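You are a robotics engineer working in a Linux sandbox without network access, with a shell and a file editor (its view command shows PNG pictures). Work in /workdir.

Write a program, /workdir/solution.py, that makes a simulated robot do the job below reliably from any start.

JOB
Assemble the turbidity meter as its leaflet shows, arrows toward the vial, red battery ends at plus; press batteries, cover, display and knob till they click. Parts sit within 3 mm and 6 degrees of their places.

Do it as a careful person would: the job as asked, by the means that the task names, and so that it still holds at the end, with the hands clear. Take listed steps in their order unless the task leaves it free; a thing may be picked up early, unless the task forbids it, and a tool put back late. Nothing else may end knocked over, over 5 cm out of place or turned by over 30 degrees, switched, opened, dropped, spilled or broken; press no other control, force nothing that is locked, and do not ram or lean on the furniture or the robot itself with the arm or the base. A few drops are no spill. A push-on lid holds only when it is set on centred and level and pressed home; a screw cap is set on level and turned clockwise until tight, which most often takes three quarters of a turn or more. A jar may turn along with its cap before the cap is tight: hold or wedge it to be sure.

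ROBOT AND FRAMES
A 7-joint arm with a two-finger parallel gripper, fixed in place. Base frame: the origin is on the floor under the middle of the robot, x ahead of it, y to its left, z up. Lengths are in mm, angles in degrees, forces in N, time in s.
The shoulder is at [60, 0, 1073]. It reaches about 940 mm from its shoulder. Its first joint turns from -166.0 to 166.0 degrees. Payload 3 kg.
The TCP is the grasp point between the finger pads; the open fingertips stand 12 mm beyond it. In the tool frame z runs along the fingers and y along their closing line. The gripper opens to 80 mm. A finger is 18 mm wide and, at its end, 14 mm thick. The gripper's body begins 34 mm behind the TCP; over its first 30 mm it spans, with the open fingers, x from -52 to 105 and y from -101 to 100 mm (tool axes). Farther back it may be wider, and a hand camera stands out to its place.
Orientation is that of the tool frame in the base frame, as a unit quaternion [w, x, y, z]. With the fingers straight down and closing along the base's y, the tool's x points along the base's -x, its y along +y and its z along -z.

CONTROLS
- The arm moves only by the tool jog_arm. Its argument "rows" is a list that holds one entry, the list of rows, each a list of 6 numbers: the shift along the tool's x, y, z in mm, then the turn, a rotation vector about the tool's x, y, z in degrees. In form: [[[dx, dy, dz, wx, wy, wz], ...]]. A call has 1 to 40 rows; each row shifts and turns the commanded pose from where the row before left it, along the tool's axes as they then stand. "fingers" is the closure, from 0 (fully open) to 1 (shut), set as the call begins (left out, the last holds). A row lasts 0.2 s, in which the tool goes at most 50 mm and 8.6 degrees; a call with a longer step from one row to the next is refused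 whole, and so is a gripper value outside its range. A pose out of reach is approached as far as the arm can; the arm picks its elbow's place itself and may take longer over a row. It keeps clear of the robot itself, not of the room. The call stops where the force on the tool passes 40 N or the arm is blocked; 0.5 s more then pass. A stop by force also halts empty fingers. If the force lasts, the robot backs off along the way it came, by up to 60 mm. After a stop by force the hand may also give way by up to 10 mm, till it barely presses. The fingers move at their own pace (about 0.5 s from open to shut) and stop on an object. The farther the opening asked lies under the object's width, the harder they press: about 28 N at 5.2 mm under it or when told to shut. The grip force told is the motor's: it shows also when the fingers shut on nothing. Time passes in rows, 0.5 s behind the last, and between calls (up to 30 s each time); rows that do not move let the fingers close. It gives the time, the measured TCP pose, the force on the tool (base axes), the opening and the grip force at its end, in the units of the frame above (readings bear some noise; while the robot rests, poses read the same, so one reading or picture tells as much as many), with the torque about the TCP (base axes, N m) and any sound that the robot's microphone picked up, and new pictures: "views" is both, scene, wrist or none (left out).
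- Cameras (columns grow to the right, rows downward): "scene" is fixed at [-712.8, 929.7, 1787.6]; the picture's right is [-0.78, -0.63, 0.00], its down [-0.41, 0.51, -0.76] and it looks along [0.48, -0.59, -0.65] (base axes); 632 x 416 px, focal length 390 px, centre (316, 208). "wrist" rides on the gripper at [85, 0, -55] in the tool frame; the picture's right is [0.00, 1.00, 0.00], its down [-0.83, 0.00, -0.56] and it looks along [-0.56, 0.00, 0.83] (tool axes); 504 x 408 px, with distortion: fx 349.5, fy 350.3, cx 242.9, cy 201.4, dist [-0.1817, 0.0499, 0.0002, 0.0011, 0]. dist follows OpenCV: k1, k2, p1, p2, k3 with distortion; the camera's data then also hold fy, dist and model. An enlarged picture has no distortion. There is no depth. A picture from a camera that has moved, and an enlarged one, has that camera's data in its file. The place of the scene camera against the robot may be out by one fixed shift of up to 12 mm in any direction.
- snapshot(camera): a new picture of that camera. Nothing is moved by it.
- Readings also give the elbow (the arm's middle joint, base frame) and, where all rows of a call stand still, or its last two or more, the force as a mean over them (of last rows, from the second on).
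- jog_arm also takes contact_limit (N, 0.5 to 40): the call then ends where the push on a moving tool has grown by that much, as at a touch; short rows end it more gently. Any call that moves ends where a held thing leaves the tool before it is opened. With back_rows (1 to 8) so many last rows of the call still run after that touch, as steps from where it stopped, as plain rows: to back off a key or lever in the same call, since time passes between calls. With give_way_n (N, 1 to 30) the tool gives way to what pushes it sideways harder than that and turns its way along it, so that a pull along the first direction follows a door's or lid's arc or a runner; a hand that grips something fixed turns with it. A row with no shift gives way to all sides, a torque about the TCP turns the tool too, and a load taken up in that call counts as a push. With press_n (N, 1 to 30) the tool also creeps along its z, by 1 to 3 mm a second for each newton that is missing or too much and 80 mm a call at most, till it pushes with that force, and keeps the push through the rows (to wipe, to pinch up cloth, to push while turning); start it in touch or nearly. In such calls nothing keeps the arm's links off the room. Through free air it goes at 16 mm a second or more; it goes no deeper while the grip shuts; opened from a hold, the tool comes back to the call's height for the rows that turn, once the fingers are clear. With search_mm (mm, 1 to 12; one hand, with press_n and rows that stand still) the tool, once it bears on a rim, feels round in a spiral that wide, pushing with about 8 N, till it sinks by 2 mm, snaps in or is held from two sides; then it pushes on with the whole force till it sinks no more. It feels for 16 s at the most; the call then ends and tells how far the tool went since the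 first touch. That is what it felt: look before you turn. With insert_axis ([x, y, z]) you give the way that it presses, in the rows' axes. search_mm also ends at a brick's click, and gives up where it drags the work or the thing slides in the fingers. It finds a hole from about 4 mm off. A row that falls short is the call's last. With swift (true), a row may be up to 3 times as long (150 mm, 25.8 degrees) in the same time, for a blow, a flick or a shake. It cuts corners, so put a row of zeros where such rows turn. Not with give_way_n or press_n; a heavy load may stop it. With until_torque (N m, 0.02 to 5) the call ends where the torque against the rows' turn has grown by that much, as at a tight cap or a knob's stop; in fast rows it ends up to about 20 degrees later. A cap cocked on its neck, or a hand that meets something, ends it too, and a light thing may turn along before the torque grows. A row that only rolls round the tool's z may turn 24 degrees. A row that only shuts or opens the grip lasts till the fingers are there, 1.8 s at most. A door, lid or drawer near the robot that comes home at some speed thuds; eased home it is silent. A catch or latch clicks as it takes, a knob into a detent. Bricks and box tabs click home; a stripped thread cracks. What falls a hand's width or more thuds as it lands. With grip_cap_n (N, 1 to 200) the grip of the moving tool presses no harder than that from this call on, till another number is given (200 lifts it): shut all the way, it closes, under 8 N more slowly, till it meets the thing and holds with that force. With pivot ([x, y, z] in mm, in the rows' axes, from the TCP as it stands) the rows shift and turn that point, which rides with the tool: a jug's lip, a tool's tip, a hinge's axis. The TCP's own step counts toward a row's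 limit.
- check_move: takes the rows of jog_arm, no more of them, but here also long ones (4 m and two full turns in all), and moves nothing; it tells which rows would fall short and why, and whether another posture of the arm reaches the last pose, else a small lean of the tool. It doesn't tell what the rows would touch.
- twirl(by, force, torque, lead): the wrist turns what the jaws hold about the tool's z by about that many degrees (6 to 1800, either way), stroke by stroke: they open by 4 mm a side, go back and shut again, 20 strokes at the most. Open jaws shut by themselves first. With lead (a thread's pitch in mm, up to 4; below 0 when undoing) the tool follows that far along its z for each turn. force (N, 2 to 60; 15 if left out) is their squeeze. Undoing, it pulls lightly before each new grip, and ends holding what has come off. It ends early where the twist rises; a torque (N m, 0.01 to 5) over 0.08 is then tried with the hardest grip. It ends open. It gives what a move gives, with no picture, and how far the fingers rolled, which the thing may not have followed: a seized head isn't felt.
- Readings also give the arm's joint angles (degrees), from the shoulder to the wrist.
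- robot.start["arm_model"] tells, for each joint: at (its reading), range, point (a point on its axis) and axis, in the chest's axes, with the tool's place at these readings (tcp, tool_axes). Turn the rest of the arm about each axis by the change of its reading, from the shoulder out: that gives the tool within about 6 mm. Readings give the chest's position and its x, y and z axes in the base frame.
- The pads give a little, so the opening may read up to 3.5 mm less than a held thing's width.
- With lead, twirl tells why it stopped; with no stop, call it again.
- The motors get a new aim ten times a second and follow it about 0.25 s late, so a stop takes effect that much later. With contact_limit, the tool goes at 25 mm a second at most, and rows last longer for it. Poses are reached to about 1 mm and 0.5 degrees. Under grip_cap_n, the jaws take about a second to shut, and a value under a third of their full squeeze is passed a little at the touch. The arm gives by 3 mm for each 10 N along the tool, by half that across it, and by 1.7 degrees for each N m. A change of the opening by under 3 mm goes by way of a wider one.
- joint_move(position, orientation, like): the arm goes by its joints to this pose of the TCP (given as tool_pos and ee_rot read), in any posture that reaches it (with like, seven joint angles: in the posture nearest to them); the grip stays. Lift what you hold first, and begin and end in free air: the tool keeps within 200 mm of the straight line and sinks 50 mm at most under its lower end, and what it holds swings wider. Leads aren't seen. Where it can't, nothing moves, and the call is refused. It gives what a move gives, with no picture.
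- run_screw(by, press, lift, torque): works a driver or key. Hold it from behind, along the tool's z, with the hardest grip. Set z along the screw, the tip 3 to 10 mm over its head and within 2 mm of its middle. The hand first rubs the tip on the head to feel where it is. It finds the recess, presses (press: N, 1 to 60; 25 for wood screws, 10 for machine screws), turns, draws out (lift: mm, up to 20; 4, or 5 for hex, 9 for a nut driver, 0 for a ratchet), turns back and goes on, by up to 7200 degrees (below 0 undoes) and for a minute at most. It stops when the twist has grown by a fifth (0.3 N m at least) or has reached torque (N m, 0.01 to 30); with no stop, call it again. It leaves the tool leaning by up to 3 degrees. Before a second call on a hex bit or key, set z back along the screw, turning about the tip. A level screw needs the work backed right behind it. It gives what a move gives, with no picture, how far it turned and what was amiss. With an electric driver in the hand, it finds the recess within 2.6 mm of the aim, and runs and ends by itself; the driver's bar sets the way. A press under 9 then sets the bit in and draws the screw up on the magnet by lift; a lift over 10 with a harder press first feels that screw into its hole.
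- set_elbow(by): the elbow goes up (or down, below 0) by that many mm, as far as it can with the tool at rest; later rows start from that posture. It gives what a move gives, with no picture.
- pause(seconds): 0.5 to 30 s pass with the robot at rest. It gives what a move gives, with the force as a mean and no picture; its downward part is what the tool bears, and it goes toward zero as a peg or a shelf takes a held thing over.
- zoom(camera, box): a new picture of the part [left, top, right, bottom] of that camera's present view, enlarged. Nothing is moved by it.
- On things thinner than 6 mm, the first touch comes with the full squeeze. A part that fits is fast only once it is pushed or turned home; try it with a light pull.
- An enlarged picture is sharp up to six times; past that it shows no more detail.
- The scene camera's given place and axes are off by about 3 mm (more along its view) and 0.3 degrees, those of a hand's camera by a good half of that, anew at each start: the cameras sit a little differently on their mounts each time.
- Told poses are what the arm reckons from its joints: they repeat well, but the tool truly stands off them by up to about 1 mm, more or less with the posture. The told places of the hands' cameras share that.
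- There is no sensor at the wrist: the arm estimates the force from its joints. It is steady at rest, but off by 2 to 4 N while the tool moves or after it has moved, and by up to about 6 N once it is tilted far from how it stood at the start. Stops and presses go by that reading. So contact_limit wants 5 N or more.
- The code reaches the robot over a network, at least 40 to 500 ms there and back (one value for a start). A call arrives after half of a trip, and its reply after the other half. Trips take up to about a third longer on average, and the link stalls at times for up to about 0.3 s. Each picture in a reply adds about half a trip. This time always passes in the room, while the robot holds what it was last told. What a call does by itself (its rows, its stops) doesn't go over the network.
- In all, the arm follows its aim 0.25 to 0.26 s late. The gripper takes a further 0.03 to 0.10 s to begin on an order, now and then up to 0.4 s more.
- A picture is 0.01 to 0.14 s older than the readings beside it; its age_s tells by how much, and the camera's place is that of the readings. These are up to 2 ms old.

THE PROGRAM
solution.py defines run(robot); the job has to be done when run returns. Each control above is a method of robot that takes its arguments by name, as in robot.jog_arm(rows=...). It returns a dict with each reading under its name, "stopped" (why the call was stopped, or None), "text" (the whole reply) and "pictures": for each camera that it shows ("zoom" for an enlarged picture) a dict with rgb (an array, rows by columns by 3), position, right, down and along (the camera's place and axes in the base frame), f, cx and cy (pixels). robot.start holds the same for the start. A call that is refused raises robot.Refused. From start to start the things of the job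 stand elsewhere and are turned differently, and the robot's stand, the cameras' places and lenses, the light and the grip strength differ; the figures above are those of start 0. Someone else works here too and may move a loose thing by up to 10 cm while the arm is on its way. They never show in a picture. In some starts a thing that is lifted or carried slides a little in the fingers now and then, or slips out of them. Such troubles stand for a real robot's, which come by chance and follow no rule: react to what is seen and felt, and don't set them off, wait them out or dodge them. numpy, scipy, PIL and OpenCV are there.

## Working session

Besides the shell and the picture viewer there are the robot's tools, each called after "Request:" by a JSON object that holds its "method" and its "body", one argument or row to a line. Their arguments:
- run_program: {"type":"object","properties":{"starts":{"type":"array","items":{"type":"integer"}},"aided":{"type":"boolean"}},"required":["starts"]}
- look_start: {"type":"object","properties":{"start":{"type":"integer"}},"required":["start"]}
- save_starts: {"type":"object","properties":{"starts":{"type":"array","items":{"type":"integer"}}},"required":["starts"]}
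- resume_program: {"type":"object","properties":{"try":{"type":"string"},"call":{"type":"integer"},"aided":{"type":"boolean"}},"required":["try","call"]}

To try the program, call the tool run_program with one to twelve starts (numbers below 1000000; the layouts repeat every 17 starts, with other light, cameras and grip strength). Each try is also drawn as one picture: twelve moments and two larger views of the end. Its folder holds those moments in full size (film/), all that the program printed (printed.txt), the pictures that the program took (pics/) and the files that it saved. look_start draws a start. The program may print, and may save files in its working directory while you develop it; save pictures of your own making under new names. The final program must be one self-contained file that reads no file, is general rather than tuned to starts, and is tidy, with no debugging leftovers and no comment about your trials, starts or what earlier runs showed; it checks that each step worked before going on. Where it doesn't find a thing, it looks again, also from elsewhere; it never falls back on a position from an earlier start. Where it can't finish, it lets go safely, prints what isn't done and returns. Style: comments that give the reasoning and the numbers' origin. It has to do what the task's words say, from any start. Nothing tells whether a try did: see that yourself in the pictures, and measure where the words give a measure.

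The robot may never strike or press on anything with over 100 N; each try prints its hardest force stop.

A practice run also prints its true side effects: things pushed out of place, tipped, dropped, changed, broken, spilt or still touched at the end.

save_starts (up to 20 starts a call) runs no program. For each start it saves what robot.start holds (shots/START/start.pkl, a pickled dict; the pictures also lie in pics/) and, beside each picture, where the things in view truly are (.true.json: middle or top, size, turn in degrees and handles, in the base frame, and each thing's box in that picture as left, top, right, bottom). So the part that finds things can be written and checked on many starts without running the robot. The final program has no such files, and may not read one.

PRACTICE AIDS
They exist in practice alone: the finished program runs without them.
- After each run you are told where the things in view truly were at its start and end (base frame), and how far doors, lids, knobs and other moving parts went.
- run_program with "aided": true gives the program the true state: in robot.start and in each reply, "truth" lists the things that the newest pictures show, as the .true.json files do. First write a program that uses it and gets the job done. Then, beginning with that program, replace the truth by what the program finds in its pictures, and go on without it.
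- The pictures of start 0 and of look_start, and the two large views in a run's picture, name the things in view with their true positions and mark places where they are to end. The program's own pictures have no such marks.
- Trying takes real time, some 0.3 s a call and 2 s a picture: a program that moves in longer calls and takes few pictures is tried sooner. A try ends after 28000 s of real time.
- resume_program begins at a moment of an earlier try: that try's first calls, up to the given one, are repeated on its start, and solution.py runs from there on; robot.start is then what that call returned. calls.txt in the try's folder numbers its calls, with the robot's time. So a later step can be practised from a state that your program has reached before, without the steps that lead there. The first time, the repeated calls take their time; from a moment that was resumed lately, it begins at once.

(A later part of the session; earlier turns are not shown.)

```bash
cd /workdir; cat src/80_job.py
```

```text
# ---------------------------------------------------------------------------------------------
# The job
# ---------------------------------------------------------------------------------------------

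HOUSING_TOP = at_height(rectangle(0, 0, *HOUSING), 0)
# Rows of pictures of the table, from the front, from above and from low down: the camera's x,
# y and z in the meter's frame and the hand's pitch.
SWEEPS = (((-280, -140, 0, 140, 280), -170, 330, 6), ((330, 200, 0, -200, -330), -60, 330, -4),
          ((-210, -70, 70, 210), -210, 230, -2))
TRIES = 12                      # for each step; a try that only clears the way counts too


class Assembler:
    def __init__(self, robot):
        self.arm = Arm(robot)
        self.meter = self.leaflet = self.white = None
        self.loose, self.fitted = [], {}
        self.fallen = set()     # kinds of which a part may lie any way up, also on the housing
        self.held = self.grip = None
        self.handled = set()    # the kinds that the hand has gone down to in this try
        self.spurned = []       # tool poses at which a grip went wrong
        self.stuck = False      # the part last let go at its place has to be taken up again

    @property
    def floor(self):
        return self.meter[2, 3] - HOUSING_HEIGHT

    @property
    def ahead(self):
        return heading(self.meter[:3, 1])

    def others(self, *without):
        return [thing for thing in (*self.loose, *self.fitted.values()) if thing not in without]

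    def space(self, *without):
        return Space(self.meter, self.leaflet, self.others(*without))

    def is_on_housing(self, thing, margin=0):
        return bool(is_over(thing.where[:3, 3], self.meter, HOUSING, margin))

    # Looking

    def find_meter(self):
        """Look down round the robot from above all that stands on the tables."""
        arm = self.arm
        arm.go(pose([*arm.aim[:2, 3], 1150], arm.aim[:3, :3]))
        own = heading(arm.tool[:3, 3] - SHOULDER)
        for distance, swing in itertools.product((340, 460), (0, 40, -40, 80, -80)):
            yaw = np.clip(own + swing * (1 if own < 20 else -1), -100, 100)
            arm.go(arm.camera_pose(SHOULDER + turn(z=yaw) @ [distance, 0, 200], yaw, 3))
            score, meter = spot_meter(arm.snapshot())
            if score > 0.72:
                view = arm.zoom(apply(meter, HOUSING_TOP), 0.2)
                self.meter = fit_meter([view], meter, (10, 10, 10, 5, 0.01, 0.01), (8, 4, 2))[0]
                if self.calibrate():
                    return True
                arm.go(raised(arm.aim, 200))
        return False

    def calibrate(self):
        """Measure the meter and the camera's errors from six turns and leans of the hand."""
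        arm, tools, views = self.arm, [], []
        arm.go(pose(apply(self.meter, [0, -80, 280]), hand_rotation(self.ahead)))
        for yaw, pitch, y in ((0, 20, -30), (-80, 0, 0), (0, 0, 0), (80, 0, 0), (170, 0, 0), (0, -20, -80)):
            arm.go(pose(apply(self.meter, [0, y, 130]), hand_rotation(self.ahead + yaw, pitch)), rest=2)
            tools.append(arm.tool)
            views.append(arm.zoom(apply(self.meter, HOUSING_TOP), 0.02))
        arm.mount = Mount(tools, [view.told for view in views])
        for view in views:
            view.place(arm.mount)
        self.meter, arm.mount.offset, miss, count = fit_meter(
            views, self.meter, (10, 10, 10, 5, 4, 0.4), (6, 3, 1.5, 1, 0.8))
        if miss > 0.4 or count < 600:
            return False
        for view in views:
            view.place(arm.mount)
        self.white = housing_white(views, self.meter)
        # Till the leaflet has been seen, the hand keeps out of all the room behind the housing.
        self.leaflet = leaflet_at(self.meter, 0, HOUSING[1] / 2)
        return True

    def survey(self, least=1):
        """Map the table from at least so many sweeps; while a thing is missing, from more."""
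        arm, scans = self.arm, []
        wanted = [step.kind for step in STEPS if step not in self.fitted] + [REST]
        covers = [apply(self.meter, at_height(outline, 0)) for outline in OPENINGS.values()]
        covers += [thing.vertices for thing in self.fitted.values()]
        self.rise()
        arm.set_opening(FULL_OPENING)
        for number, (places, y, height, pitch) in enumerate(SWEEPS, 1):
            for x in places:
                tools = [arm.camera_pose(apply(self.meter, [x * share, y, height]), self.ahead, pitch)
                         for share in (1, 0.9, 0.8, 0.7, 0.5)]
                if self.look_from(tools):
                    view = arm.zoom(apply(self.meter, at_height(rectangle(x, -20, 300, 350), -20)), 0)
                    scans.append(Scan(view, self.white, covers))
            if number == 1 and len(scans) == len(places):
                self.leaflet = find_leaflet([scan.view for scan in scans], self.white, self.meter)
            if number < least:
                continue
            self.loose = map_table(scans, self.meter, self.leaflet, wanted, self.fallen)
            kinds = [thing.kind for thing in self.loose]
            missing = {kind for kind in wanted if kinds.count(kind) < wanted.count(kind)}
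            if not missing:
                break
            if number > 1:
                self.fallen |= missing - {REST}
        for thing in [thing for thing in self.loose if thing.kind in self.fallen]:
            self.inspect(thing)

    def look_from(self, tools):
        """Go to the first of these poses that is clear and within reach; False if none is."""
        space, points = self.space(), hand_points(self.arm.opening)
        for tool in tools:
            if (reach_left(tool) > 15 and space.clearance(apply(tool, points)) > 10
                    and self.arm.can_follow(tool)):
                self.travel(tool)
                return True
        return False

    def look_at(self, point, swing):
        """Bring the camera before a point, to look at it along a line swing degrees off ahead."""
        tools = []
        for share, (back, up) in itertools.product((1, 0.7, 0.4, 0), ((135, 140), (90, 170), (200, 170), (270, 170))):
            yaw = self.ahead + swing * share
            pitch = 34 - math.degrees(math.atan2(back, up))     # the camera looks 34 degrees off the fingers
            tools.append(self.arm.camera_pose(point + turn(z=yaw) @ [-back, 0, up], yaw, pitch))
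        return self.look_from(tools)

    def scan(self, thing, margin=0.35):
        """A close picture of a thing, with what stands before it masked."""
        view = self.arm.zoom(thing.vertices, margin)
        lying = thing in self.loose and thing is not self.held
        corners = thing.vertices[::len(thing.vertices) // 20 + 1]
        sight = corners + (view.camera[:3, 3] - corners) * np.linspace(0.02, 0.7, 70)[:, None, None]
        on_table = lying and not self.is_on_housing(thing)
        others = self.others(thing) + [Thing(HOUSING_KIND, self.meter)] * on_table
        before = [other.vertices for other in others if other.distance(sight.reshape(-1, 3)) < -0.5]
        return Scan(view, self.white, before, any_ground=not lying)

    def inspect(self, thing):
        """Find out from four sides how a loose thing lies; forget it if it is not there."""
        scans = [self.scan(thing, 0.6) for swing in (-75, 0, 75, 150) if self.look_at(thing.where[:3, 3], swing)]
        if scans:
            floors = [self.floor] + [self.meter[2, 3]] * self.is_on_housing(thing, 10)
            thing.where = settle(scans, thing, floors)
            if agreed_rating(scans, thing) < FOUND or any(
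                    other.kind is thing.kind and other.overlaps(thing) for other in self.fitted.values()):
                self.loose.remove(thing)

    def measure_loose(self, thing):
        """Measure a thing close up."""
        scan, kind = self.scan(thing, 0.5), thing.kind
        where = fit_part([scan], kind, thing.where, np.eye(3), RESTING, (7, 4, 2, 1))
        where = read_direction([scan], kind, where)
        if rating(scan, kind, where) < FOUND:
            raise Setback(f"the {kind.name} is not where it was")
        thing.where = where

    def measure_held(self):
        """Follow a slide of the held part.

        One picture tells the distance poorly, but with the same error each time. So only the
        change since the grip shut counts, and only if it explains the picture clearly better.
        """
        grip, kind = self.grip, self.held.kind
        self.held.where = self.arm.tool @ grip.hold
        scan = self.scan(self.held)
        if grip.seen is None:
            seen = see_held(scan, kind, grip.hold, [(0, 0)])
            grip.seen = seen if is_near(seen, grip.hold, 4, 4) else grip.hold
            return
        seen = see_held(scan, kind, grip.hold, [(0, 0), (5, 0), (3, 7), (3, -7)])
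        now, *before = (held_support(scan, kind, hold) for hold in (seen, grip.seen, grip.hold))
        if now > max(before) + 0.17:
            grip.hold = pose(grip.hold[:3, 3] + seen[:3, 3] - grip.seen[:3, 3],
                             seen[:3, :3] @ grip.seen[:3, :3].T @ grip.hold[:3, :3])
            grip.seen = seen

    def meter_here(self):
        """The meter's pose as seen from this posture, in which the arm has its own small error."""
        view = self.arm.zoom(apply(self.meter, HOUSING_TOP), 0)
        self.held.where = self.arm.tool @ self.grip.hold
        filled = {"bay" if step.kind is COVER else step.name for step in self.fitted}
        meter, _, miss, count = fit_meter(
            [view], self.meter, (0.7, 0.7, 0.05, 0.1, 0.001, 0.001), (2, 1),
            [name for name in OPENINGS if name not in filled], [thing.vertices for thing in self.others()])
        return meter if count > 40 and miss < 0.3 else self.meter

    def measure_seated(self, step):
        """The pose of a part that is in or on its place, or None if no picture shows it there."""
        thing = Thing(step.kind, self.meter @ step.place)
        for swing in (None, 0, 70, -70):
            if swing is None or self.look_at(thing.where[:3, 3], swing):
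                score, where = see_seated(self.scan(thing), step, thing.where)
                if score > FOUND:
                    return where
        return None

    # Moving

    def rise(self, height=90):
        """Go straight up till the TCP is this high above the housing."""
        self.arm.go(raised(self.arm.aim, max(self.meter[2, 3] + height - self.arm.aim[2, 3], 0)), pace=15)

    def travel(self, target):
        """Go to a pose over all that stands on the table."""
        arm, points = self.arm, hand_points(self.arm.opening)
        if self.held:
            carried = np.vstack([solid.surface(5) for solid in self.held.kind.solids])
            points = np.vstack([points, apply(self.grip.hold, carried)])
        for _ in range(3):
            way = plan_way(arm.aim, target, self.space(self.held), points, self.meter, self.held is not None)
            if way is None:
                raise Setback("there is no clear way")
            if not self.held:
                arm.go(*way, rest=2)
            elif arm.go(*way[:-1], pace=20, rest=0):
                arm.go(target, pace=10, rest=2, contact_limit=TOUCH)
            self.check_hold()
            if arm.is_at(target, 3, 1.5):
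                return
            arm.lift_elbow()
        raise Setback("the arm did not get there")

    def check_hold(self):
        # The pads give, so the opening reads up to 3.5 mm less than the part's width.
        if self.held and self.arm.opening < self.grip.width - 4:
            name, self.held = self.held.kind.name, None
            raise Setback(f"the {name} is not in the fingers")

    def choose(self, thing, goals, nimble=False):
        """The best (grip, goal) for a thing that the arm's joints allow as well, or None."""
        refused = []
        for _, grip, goal in itertools.islice(plan_moves(thing, self.space(thing), goals, nimble), 2000):
            pick, put = grip.tool(grip.where), raised(grip.tool(goal.where), goal.drop)
            if (any(is_near(pick, tool, 3, 8) for tool in self.spurned)
                    or any(is_near(pick, a, 20, 3) and is_near(put, b, 40, 12) for a, b in refused)):
                continue
            if self.arm.can_follow(raised(pick, 70), pick, raised(pick, 70), raised(put, 60), put):
                return grip, goal
            refused.append((pick, put))
            if len(refused) == 80:
                break
        return None

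    def pick(self, thing, goals, nimble=False):
        """Take a thing in a grip that suits one of the goals; gives that goal, or None if none does."""
        arm = self.arm
        for _ in range(3):
            plan = self.choose(thing, goals, nimble)
            if plan is None:
                return None
            grip, goal = plan
            thing.where = grip.where        # a round thing counts as turned to suit the grip
            arm.set_opening(grip.opening)
            self.travel(raised(grip.tool(grip.where), 62))
            self.measure_loose(thing)
            target = grip.tool(thing.where)
            if (np.linalg.norm(turn_vector(thing.where[:3, :3] @ grip.where[:3, :3].T)) < 12
                    and self.space(thing).cost(target, hand_points(grip.opening)) < np.inf):
                break
        else:
            raise Setback(f"the {thing.kind.name} was seen differently each time")
        self.take(thing, grip, target)
        return goal

    def take(self, thing, grip, target):
        """Go down to a thing and grip it."""
        arm = self.arm
        self.handled.add(thing.kind)
        self.spurned.append(target)
        # A last look with the fingertips just above it, as someone may have moved it meanwhile.
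        tips = apply(target, finger_points(grip.opening))[:, 2].min()
        if not arm.go(raised(target, thing.vertices[:, 2].max() + 5 - tips), pace=15, contact_limit=TOUCH):
            raise Setback("the hand touched something on its way down")
        if not is_still_there(self.scan(thing), thing):
            raise Setback(f"the {thing.kind.name} has moved")
        # A fingertip that meets the table or a battery clip in the last millimetres does no harm.
        short = 6 if self.is_on_housing(thing) else 2.5
        if not arm.go(target, pace=6, contact_limit=TOUCH) and not arm.is_at(target, short, 2):
            raise Setback("the hand touched something on its way down")
        arm.set_opening(0)
        if arm.opening > grip.width + 2.5:
            arm.set_opening(grip.opening)
            raise Setback(f"the {thing.kind.name} lies askew in the fingers")
        # The pads centre the part and square it up; along them it stays where it was.
        along = apply(inverse(arm.tool), thing.where[:3, 3]) * [1, 0, 1] + grip.hold[:3, 3] * [0, 1, 0]
        grip.hold = pose(along, grip.hold[:3, :3])
        self.held, self.grip, self.stuck = thing, grip, False
        self.check_hold()
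        self.spurned.pop()
        self.measure_held()

    def let_go(self):
        arm, self.held = self.arm, None
        arm.set_opening(self.grip.width + 6)
        arm.go(raised(arm.aim, 50), pace=12, rest=2)

    def set_down(self, goal):
        """Put the held thing on the table."""
        self.travel(raised(self.grip.tool(goal.where), goal.drop + 25))
        self.measure_held()
        self.arm.go(raised(self.grip.tool(goal.where), goal.drop or -0.5), pace=4, contact_limit=TOUCH)
        self.check_hold()
        self.held.where = goal.where
        self.let_go()

    # Clearing the way

    def free_places(self, thing, step, keep_off=None):
        """Goals on the table in front of the meter, from where the thing can go on to its step.

        A quarter turn is the most that one grip allows, so a thing that is not upright may be
        laid on its side, with its top toward the robot. Where the hand has no room to lean, a
        thing may also stay upside down for now.
        """
        kind, space = thing.kind, self.space(thing)
        taken = np.vstack([apply(other.where, solid.surface(10)) for other in self.others(thing)
                           for solid in other.kind.solids] + [apply(self.meter, FOOT.surface(10))])
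        grid = np.array([(x, y, 0) for x in range(-300, 301, 20) for y in (-70, -90, -110, -130, -145)])
        spots = apply(self.meter, grid)[:, :2]
        room = np.linalg.norm(spots[:, None] - taken[None, :, :2], axis=2).min(axis=1) - max(kind.size) * 0.6
        costs = 0.3 * np.maximum(35 - room, 0) + np.abs(grid[:, 0]) / 150 + np.abs(grid[:, 1] + 115) / 20
        if keep_off is not None:        # by the half width of the gripper's body and some more
            costs += 0.2 * np.maximum(140 - np.linalg.norm(spots - keep_off[:2], axis=1), 0)
        goals, free = [], room > 5
        for _ in range(4):
            if not free.any():
                break
            i = np.argmin(np.where(free, costs, np.inf))
            free &= np.linalg.norm(spots - spots[i], axis=1) > 50
            for yaw in range(0, 360, 30):
                level = turn(z=yaw) @ self.meter[:3, :3]
                where = resting(kind, level, *spots[i], self.floor)
                if kind.period or yaw == 0:
                    onward = next(plan_moves(Thing(kind, where), space, self.goals(step)), [25])[0]
                goals.append(Goal(costs[i] + min(onward, 25), where))
                if not thing.upright:
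                    goals += [Goal(goals[-1].cost + drop, where, drop) for drop in (6, 12)]
                    goals += [Goal(costs[i] + 50 + drop + angle_between(side[:, 2], -self.meter[:3, 1]) / 10,
                                   resting(kind, side, *spots[i], self.floor), drop)
                              for roll in range(0, 360, 90) for drop in (0, 6)
                              for side in [level @ turn(y=90) @ turn(z=roll)]]
                    goals.append(Goal(costs[i] + 100, resting(kind, level @ turn(x=180), *spots[i], self.floor)))
        # A move that leaves the thing as it lies gains nothing.
        return [goal for goal in goals if thing is self.held or not is_near(goal.where, thing.where, 30, 20)]

    def step_of(self, thing):
        return next(step for step in STEPS if step.kind is thing.kind and step not in self.fitted)

    def move_aside(self, thing, keep_off=None, depth=2):
        """Bring a thing to a free place, or else one that hems it in; False if nothing can be done."""
        goals = self.free_places(thing, self.step_of(thing), keep_off)
        goal = self.pick(thing, goals, nimble=True)
        if goal is not None:
            self.set_down(goal)
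            return True
        return self.make_room(thing, goals, True, depth)

    def make_room(self, thing, goals, nimble, depth):
        """Move aside a loose thing that stands where the hand has to be to grip this one."""
        movable = [other for other in self.loose if other.kind is not REST]
        plans = itertools.islice(plan_moves(thing, self.space(*movable), goals, nimble), 100 * depth)
        for grip in list(dict.fromkeys(grip for _, grip, _ in plans))[:2 * depth]:
            hand = apply(grip.tool(grip.where), hand_points(grip.opening))
            for other in movable:
                if (other is not thing and other.distance(hand) < 3
                        and self.move_aside(other, thing.where[:3, 3], depth - 1)):
                    return True
        return False

    # Assembling

    def goals(self, step):
        """The poses from which a part ends in its place."""
        kind = step.kind
        if kind is BATTERY:         # a battery may roll, which lets the hand lean away from the leaflet
            turns = [(0, turn()), (3, turn(x=8)), (3, turn(x=-8))]
        else:
            turns = [(0, turn(z=yaw)) for yaw in range(0, 360, kind.period or 15)]
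        return [Goal(cost + 0.3 * (drop - step.drops[0]), self.meter @ step.place @ pose(rotation=spin), drop)
                for cost, spin in turns for drop in step.drops]

    def fetch(self, step):
        """Get a part for this step into the hand and give the goal that the grip suits.

        If no plain grip fits both ends, the part goes by way of a free place, and None is given.
        """
        # What has fallen on the housing comes first, since it may lie in the way.
        things = ([thing for thing in self.loose if self.is_on_housing(thing)][:1]
                  or sorted((thing for thing in self.loose if thing.kind is step.kind),
                            key=lambda thing: (not thing.upright, np.linalg.norm(thing.where[:3, 3] - SHOULDER))))
        if not things:
            raise Setback(f"the {step.kind.name} was not found")
        goals = self.goals(step)
        in_place = Thing(step.kind, goals[0].where)
        if (next(plan_moves(in_place, self.space(*things[:1]), goals), None) is None
                and self.make_room(in_place, goals, False, 2)):
            return None
        for thing in things:
            goal = self.pick(thing, goals) if thing.upright and thing.kind is step.kind else None
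            if goal is not None:
                return goal
        if not any(self.move_aside(thing) for thing in things):
            raise Setback(f"no grip on the {things[0].kind.name} is clear")
        return None

    def insert(self, step, goal):
        """Line the held part up with its place and put it in."""
        arm, grip, clicks = self.arm, self.grip, self.arm.clicks
        for _ in range(3):
            self.measure_held()
            seat = grip.tool(self.meter_here() @ inverse(self.meter) @ goal.where)
            foot = apply(grip.hold, [0, 0, -step.kind.size[2] / 2])
            arm.line_up(raised(seat, max(step.entry, goal.drop) + 3), foot, 0.4)
            self.check_hold()
            arm.go(raised(seat, goal.drop or -2), pace=3, contact_limit=TOUCH)
            self.check_hold()

            def is_in():
                if step.clicks:
                    return step.kind is BATTERY or arm.clicks > clicks
                return arm.tool[2, 3] - seat[2, 3] < max(goal.drop + 2, step.entry - 8)

            if not is_in():
                arm.feel(20 if step.clicks else 9)
                self.check_hold()
            if is_in():
                return
            arm.go(raised(seat, step.entry + 12), pace=8, rest=2)
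            self.check_hold()
        raise Setback(f"the {step.kind.name} would not go in")

    def press(self, step):
        """Press a part down with the shut fingers till it clicks or stops; True if it is home then."""
        arm, clicks = self.arm, self.arm.clicks
        arm.set_opening(0)
        top = apply(self.meter @ step.place, [0, 0, step.kind.size[2] / 2 + FINGERTIP])
        tool = pose(top, hand_rotation(self.ahead))
        self.travel(raised(tool, 30))
        arm.go(raised(tool, 12), pace=10, contact_limit=TOUCH)
        for force in (15, 25) if step.clicks else (TOUCH,):
            arm.go(raised(tool, -10), pace=2, contact_limit=force)
            if arm.clicks > clicks:
                break
        # Cover, display and knob stand as high before their click as after it; the others do not.
        home = arm.clicks > clicks or (step.kind not in (COVER, DISPLAY, KNOB)
                                       and abs(arm.tool[2, 3] - tool[2, 3]) < 2.5)
        arm.go(raised(tool, 50), pace=15, rest=2)
        arm.set_opening(FULL_OPENING)
        return home

    def finish(self, step, clicked):
        """Check a part that was let go at its place; press it unless it is known to be home."""
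        kind, seat = step.kind, self.meter @ step.place
        where, home = self.measure_seated(step), False
        self.stuck = where is not None
        if where is not None:
            off = inverse(seat) @ where
            if kind.period and abs(wrap(heading(off[:3, 0]) * 360 / kind.period)) > 45:
                raise Setback(f"the {kind.name} stands the wrong way round")
            home = clicked if step.clicks else off[2, 3] < 2.5
        if not (home or self.press(step) or clicked):
            raise Setback(f"the {kind.name} is not in its place")
        self.fitted[step], self.stuck = Thing(kind, seat), False

    def has_fallen_in(self, step):
        """Whether a part that is missing from the table lies in its place and only wants pressing.

        If it is stuck there instead, it is added to the loose things.
        """
        kind, seat = step.kind, self.meter @ step.place
        alike = [thing for thing in self.loose if thing.kind is kind]
        near = [thing for thing in alike if np.hypot(*(thing.where - seat)[:2, 3]) < 12]
        if len(alike) - len(near) >= sum(other.kind is kind and other not in self.fitted for other in STEPS):
            return False
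        self.loose = [thing for thing in self.loose if thing not in near]
        where = self.measure_seated(step)
        if where is not None and not self.stuck:
            return True
        if where is not None:
            self.loose.append(Thing(kind, where))
        elif near:
            self.loose += near
        else:
            self.loose.append(Thing(kind, raised(seat, step.entry)))
            self.inspect(self.loose[-1])
        return False

    def assemble(self, step):
        """One try at a step."""
        arm = self.arm
        arm.lift_elbow()
        # The batteries are one step of the leaflet, so a fallen one may stay in either seat.
        for place in STEPS:
            if ((place is step or place.kind is step.kind is BATTERY) and place not in self.fitted
                    and self.has_fallen_in(place)):
                self.finish(place, False)
                return
        goal = self.fetch(step)
        if goal is None:
            return
        thing = self.held
        self.travel(raised(self.grip.tool(goal.where), step.entry + 12))
        clicks = arm.clicks
        try:
            self.insert(step, goal)
        except Setback:
            if self.held:
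                raise
            # It slipped out right above its place, so it may have fallen in.
            arm.go(raised(arm.aim, 10), pace=5)
        self.let_go()
        self.loose.remove(thing)
        self.finish(step, arm.clicks > clicks)

    def free_hand(self):
        """Put what the hand holds on a free place or, if there is no way to one, down where it is."""
        if not self.held:
            return
        grip, space = self.grip, self.space(self.held)
        points = hand_points(grip.width + 6)
        places = [(goal.cost + space.cost(put, points), goal)
                  for goal in self.free_places(self.held, self.step_of(self.held))
                  for put in [raised(grip.tool(goal.where), goal.drop)] if put[2, 2] < -0.35]
        for cost, goal in sorted(places, key=lambda place: place[0])[:4]:
            if self.held and cost < np.inf and self.arm.can_follow(raised(grip.tool(goal.where), 25)):
                try:
                    self.set_down(goal)
                except Setback:
                    continue
        if self.held:
            self.arm.go(raised(self.arm.aim, self.floor - self.arm.aim[2, 3]), pace=5, contact_limit=TOUCH)
            self.let_go()

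    def complete(self, step):
        """Try a step till it is done; gives the last setback if it cannot be."""
        setback, setbacks, stale = "no way to it was found", 0, False
        for _ in range(TRIES):
            try:
                if stale:
                    self.free_hand()
                    self.survey(min(setbacks, 2))
                self.handled, stale = set(), False
                self.assemble(step)
            except Setback as error:
                print(f"{step.name}: {error}; looking again.")
                # After the first setback, a part that only seemed to stand upright is suspected too.
                self.fallen |= self.handled | ({step.kind} if setbacks else set())
                setback, setbacks, stale = str(error), setbacks + 1, True
            if step in self.fitted:
                return None
        return setback

    def work(self):
        """Do the steps in their order; gives the reason if the job had to be left."""
        if not self.find_meter():
            return "the meter was not found"
        self.survey()
        for step in STEPS:
            setback = None if step in self.fitted else self.complete(step)
            if setback:
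                return setback
        return None


def run(robot):
    assembler = Assembler(robot)
    try:
        reason = assembler.work()
    except Setback as setback:
        reason = str(setback)
    if assembler.leaflet is not None:
        assembler.free_hand()
        assembler.rise(150)
    if reason:
        left = ", ".join(step.name for step in STEPS if step not in assembler.fitted)
        print(f"Not done: {left}, because {reason}.")
    else:
        print("The meter is assembled.")
```

```bash
cd /workdir; wc -l runs/024_start200/calls.txt; grep -n check_move runs/024_start200/calls.txt | head -5 | cut -c1-400; grep -c check_move runs/024_start200/calls.txt; cat dev/sim.py; cat dev/tail.py; cat dev/sum.py
```

```text
1197 runs/024_start200/calls.txt
22:22 36.0 s check_move
25:25 39.6 s check_move
28:28 41.9 s check_move
31:31 44.3 s check_move
34:34 46.8 s check_move
629
# offline planning of whole layouts with true poses; sim.py [shake seed count]
from env import *
from multiprocessing import Pool
cv2.setNumThreads(1)
def layouts():
    if not os.path.exists('lay.pkl'): pickle.dump([survey(i)[1:] for i in range(17)],open('lay.pkl','wb'))
    return pickle.load(open('lay.pkl','rb'))
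class FakeArm:
    def can_follow(s,*a): return True
    def lift_elbow(s): pass
    aim=np.eye(4)
    def set_opening(s,w): pass
    def go(s,*a,**k): pass
    def wipe(s,sh,f): s.log.append(sh.round())
class Sim(Assembler):
    def __init__(s,i):
        tr,M=layouts()[i]; s.meter=M; s.arm=FakeArm(); s.fitted={}; s.held=None; s.spurned=[]; s.log=s.arm.log=[]; s.loose=[]
        for t in tr:
            if t['name']=='leaflet':
                c=apply(inverse(M),t['centre']); s.leaflet=M@pose((c[0],c[1]-92.6-1.5,-23),turn(x=-35))
            elif t['name'] in KN: s.loose.append(Thing(KN[t['name']],pose(t['centre'],turn(z=t['yaw']))))
        s.at=pose(apply(M,[0,-80,200]),hand_rotation(s.ahead))
    def way(s,target,pts,thing):
        if plan_way(s.at,target,s.space(thing),pts,s.meter,thing is not None) is None: s.log.append('NOWAY')
        s.at=target
    def pick(s,thing,goals,nimble=False):
        p=s.choose(thing,goals,nimble)
        if p is None: return None
        g,goal=p; thing.where=g.where; s.way(raised(g.tool(g.where),62),hand_points(g.opening),None); s.at=g.tool(g.where)
        pts=np.vstack([hand_points(g.width),apply(g.hold,np.vstack([x.surface(5) for x in thing.kind.solids]))])
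        s.way(raised(g.tool(goal.where),goal.drop+(25 if nimble else 30+20*(thing.kind is HOOD))),pts,thing); s.held=thing
        if nimble: s.log.append('%s%s lean %.0f>%.0f roll %.0f off %.0f d%d'%(thing.kind.name[:4],apply(inverse(s.meter),thing.where[:3,3])[:2].round().astype(int),angle_between(g.tool(g.where)[:3,2],-UP),angle_between(g.tool(goal.where)[:3,2],-UP),math.degrees(g.tool(g.where)[2,1]),g.hold[0,3],goal.drop))
        return goal
    def set_down(s,goal): s.held.where=goal.where; s.held=None
    def go(s):
        for st in STEPS:
            for n in range(8):
                try: goal=s.fetch(st)
                except Setback as e: s.log.append('FAIL %s %s'%(st.name,[apply(inverse(s.meter),t.where[:3,3])[:2].round() for t in s.loose if t.kind is st.kind])); return
                if goal is not None: s.loose.remove(s.held); s.held=None; s.fitted[st]=Thing(st.kind,s.meter@st.place); break
            else: s.log.append('LOOP '+st.name); return
def one(i):
    s=Sim(i); t0=time.time(); n=len(s.loose); s.go(); return i,n,'%.0fs'%(time.time()-t0),*s.log
if __name__=='__main__':
    layouts()
    with Pool(2) as P:
        for r in P.imap(one,range(17)): print(*r)


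# ---- dev only
import pickle,traceback,re
KN={'lamp block':LAMP,'sensor block':SENSOR,'lens block':LENS,'sealed sample vial':VIAL,'light hood':HOOD,'green battery':BATTERY,'battery cover':COVER,'display module':DISPLAY,'zero knob':KNOB,'battery rest':REST}
np.set_printoptions(precision=2,suppress=True,linewidth=200)
LOG=open('log.txt','w'); VIEWS=[]; A=[None]
def log(*a): print(*a,file=LOG,flush=True)
class Spy:
    def __init__(s,r): s.r=r; s.start=r.start; s.Refused=r.Refused; s.n=0; s.last=[]
    def __getattr__(s,name):
        def f(**k):
            rep=getattr(s.r,name)(**k); s.n+=1
            if 'truth' in rep and name in('zoom','snapshot'): s.last=rep['truth']
            kk={a:(round(b,2) if isinstance(b,float) else b) for a,b in k.items() if a not in('rows','insert_axis')}
            if name=='jog_arm':
                ex=[p for p in rep['text'].split('\n') if p.split(':')[0] not in ('time_s','tool_pos','ee_rot','contact_force','mean force','ft_torque','opening','finger_force','joint angles','elbow','chest position','chest axes') and not p.startswith('joints allow')]
                ex=' '.join(ex).replace('the force on the tool changed by as much as was asked; the commanded pose now lies on the row\'s line, as far along as the tool got','TOUCH')
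                log('   %d r%d'%(s.n,len(k['rows'][0])),kk or '',rep['time_s'],rep['tool_pos'],rep['contact_force'],rep['opening'],[int(q) for q in rep['joint angles']],ex)
            elif name in('set_elbow','joint_move'): log('   %d'%s.n,name,rep['tool_pos'],[int(q) for q in rep['joint angles']],rep['stopped'])
            elif name=='check_move' and 'would fall short' in rep: log('   %d'%s.n,rep['text'])
            return rep
        return f
def _wrap(cls,name,before=None,after=None):
    f=getattr(cls,name)
    def g(self,*a,**k):
        c=before(self,*a,**k) if before else None
        try: r=f(self,*a,**k)
        except Setback as e:
            if not hasattr(e,'seen'): e.seen=1; log('!! SETBACK in',name,e)
            raise
        if after: after(self,r,c,*a,**k)
        return r
    setattr(cls,name,g)
TAG=['']
def _keep(self,v,c,*a,**k):
    s=A[0]; VIEWS.append((TAG[0],dict(v.__dict__,smooth=None,rgb=v.rgb.astype(np.uint8),truth=self.robot.last,call=self.robot.n)))
_wrap(Arm,'zoom',after=_keep); _wrap(Arm,'snapshot',after=_keep)
def _truth(s,th):
    c=[t for t in s.arm.robot.last if KN.get(t['name']) is th.kind]
    if not c: return ''
    t=min(c,key=lambda t:np.linalg.norm(th.where[:3,3]-t['centre']))
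    return 'err %s yaw %.0f tilt %s'%(th.where[:3,3]-t['centre'],wrap(heading(th.where[:3,0])-t['yaw']) if th.kind.period else 0,t['tilt'])
def _tag(t):
    def f(s,*a,**k):
        th=a[0] if a and isinstance(a[0],Thing) else s.held
        TAG[0]=t+(' '+th.kind.name if th else '')
        return (th.where.copy() if th else None,s.grip.hold.copy() if s.grip else None)
    return f
def _note(s,th,start=None):
    VIEWS[-1][1].update(kind=th.kind.name,where=th.where.copy(),start=start)
def _loc(s,th): return apply(inverse(s.meter),th.where[:3,3]).round().astype(int).tolist()
_wrap(Assembler,'calibrate',_tag('cal'),lambda s,r,c:log('calibrated',r,s.meter[:3,3],s.arm.mount.shift,s.arm.mount.offset[:3,3],s.white))
_wrap(Assembler,'survey',_tag('survey'),lambda s,r,c,*a:log('survey',len(s.loose),[(t.kind.name[:4],*_loc(s,t)) for t in s.loose],'leaflet',apply(inverse(s.meter),s.leaflet[:3,3])))
_wrap(Assembler,'measure_loose',_tag('hover'),lambda s,r,c,th:(_note(s,th,c[0]),log(' hover',th.kind.name,'#%d'%(len(VIEWS)-1),th.where[:3,3]-c[0][:3,3],_truth(s,th))))
_wrap(Assembler,'measure_held',_tag('held'),lambda s,r,c:(_note(s,s.held,c[1]),log(' held #%d'%(len(VIEWS)-1),s.grip.hold[:3,3]-c[1][:3,3],turn_vector(s.grip.hold[:3,:3]@c[1][:3,:3].T),_truth(s,s.held))))
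_wrap(Assembler,'meter_here',_tag('meter'),lambda s,r,c:log(' meter',r[:3,3]-s.meter[:3,3]))
_wrap(Assembler,'assemble',lambda s,st:log('=====',st.name),lambda s,r,c,st:log(' done',_truth(s,s.fitted[st]) if st in s.fitted else 'not yet'))
_wrap(Assembler,'let_go',lambda s:TAG.__setitem__(0,'left '+s.grip_kind))
_wrap(Assembler,'move_aside',lambda s,t,*a:log(' ASIDE',t.kind.name))
_wrap(Assembler,'inspect',_tag('inspect'),lambda s,r,c,th:log(' inspect',th.kind.name,'#%d'%(len(VIEWS)-1),_loc(s,th),'z axis',th.where[:3,2],_truth(s,th),'' if th in s.loose else 'REJECTED'))
_wrap(Assembler,'press',None,lambda s,r,c,st:log(' pressed',r))
_wrap(Assembler,'measure_seated',None,lambda s,r,c,st:log(' seated #%d'%(len(VIEWS)-1),None if r is None else (inverse(s.meter@st.place)@r)[:3,3]))
def _plan(s,r,c,thing,goals,nimble=False):
    s.grip_kind=thing.kind.name
    if r is None: log(' plan none',thing.kind.name,_loc(s,thing))
    else:
        g,goal=r; a,b=g.tool(g.where),g.tool(goal.where)
        log(' plan',thing.kind.name,_loc(s,thing),'w %.0f o %.0f cost %.1f+%.1f yaw %.0f->%.0f lean %.0f->%.0f drop %.0f'%(g.width,g.opening,g.cost,goal.cost,hand_yaw(a)-s.ahead,hand_yaw(b)-s.ahead,angle_between(a[:3,2],-UP),angle_between(b[:3,2],-UP),goal.drop),apply(inverse(s.meter),goal.where[:3,3]).round() if nimble else '','up %.1f'%goal.where[2,2] if nimble else '')
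_wrap(Assembler,'choose',None,_plan)
_ist=is_still_there
def is_still_there(scan,th):
    VIEWS[-1]=('last '+th.kind.name,VIEWS[-1][1]); _note(A[0],th); log(' last #%d %.2f'%(len(VIEWS)-1,support(scan,th.kind,th.where,2.5)[0]),_truth(A[0],th)); return _ist(scan,th)
_sh=see_held
def see_held(scan,kind,hold,sl):
    r=_sh(scan,kind,hold,sl); VIEWS[-1][1].update(seen=r); log(' seen',r[:3,3]-hold[:3,3],turn_vector(r[:3,:3]@hold[:3,:3].T)[1].round(1)); return r
def _tt(s,r,c,*a):
    T={(t['name'],tuple(t['centre'])):t for _,d in VIEWS[c:] for t in d['truth'] if t['name'] in KN}.values()
    miss=[(t['name'],apply(inverse(s.meter),t['centre']).round().tolist(),t['tilt']) for t in T if min([np.linalg.norm(o.where[:3,3]-t['centre']) for o in s.others() if o.kind is KN[t['name']]],default=99)>5]
    if miss: log(' MISSED',miss)
_wrap(Assembler,'survey',lambda s,*a:len(VIEWS),_tt)
_init=Assembler.__init__
def _i(s,robot): A[0]=s; _init(s,robot)
Assembler.__init__=_i
_run=run
def run(robot):
    try: _run(Spy(robot))
    except Exception as e: log(traceback.format_exc()); print('CRASH',repr(e))
    finally: s=A[0]; pickle.dump(VIEWS,open('views.pkl','wb')); pickle.dump((s.meter,s.white,s.leaflet),open('M.pkl','wb'))
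# sum.py RUNPREFIX : the unusual lines of each log
import sys,glob,re
for r in [r for p in sys.argv[1:] for r in sorted(glob.glob('/workdir/runs/%s*'%p))]:
    L=open(r+'/log.txt').read().split('\n'); o=[]; step=''
    for i,l in enumerate(L):
        if l.startswith('====='): step=l[6:]
        m=re.search(r'err \[ *(\S+) +(\S+) +(\S+) *\]',l)
        if l.startswith(('!!',' MISSED','Traceback',' inspect',' pressed False',' seated None')) or 'passed its limit' in l or 'blocked' in l or 'thud' in l or 'search_mm' in l or (l.startswith('calib') and 'False' in l): o.append('%d %s: %s'%(i+1,step,re.sub(r' +',' ',l)[:150] if not l.startswith('   ') else re.sub(r' +',' ',l)[:60]+' ... '+l[-110:]))
        elif m and l.startswith((' hover',' held',' last')) and max(abs(float(x)) for x in m.groups())>2.6: o.append('%d %s: %s'%(i+1,step,re.sub(r' +',' ',l)[:130]))
        elif l.startswith(' last') and float(l.split()[2])<0.55: o.append('%d %s: %s'%(i+1,step,l[:20]))
    print('##',r[14:],'asides',sum('ASIDE' in l for l in L),'refusals',sum('would fall short' in l for l in L),'presses',sum(l.startswith(' pressed') for l in L),*['\n  '+x for x in o])
```

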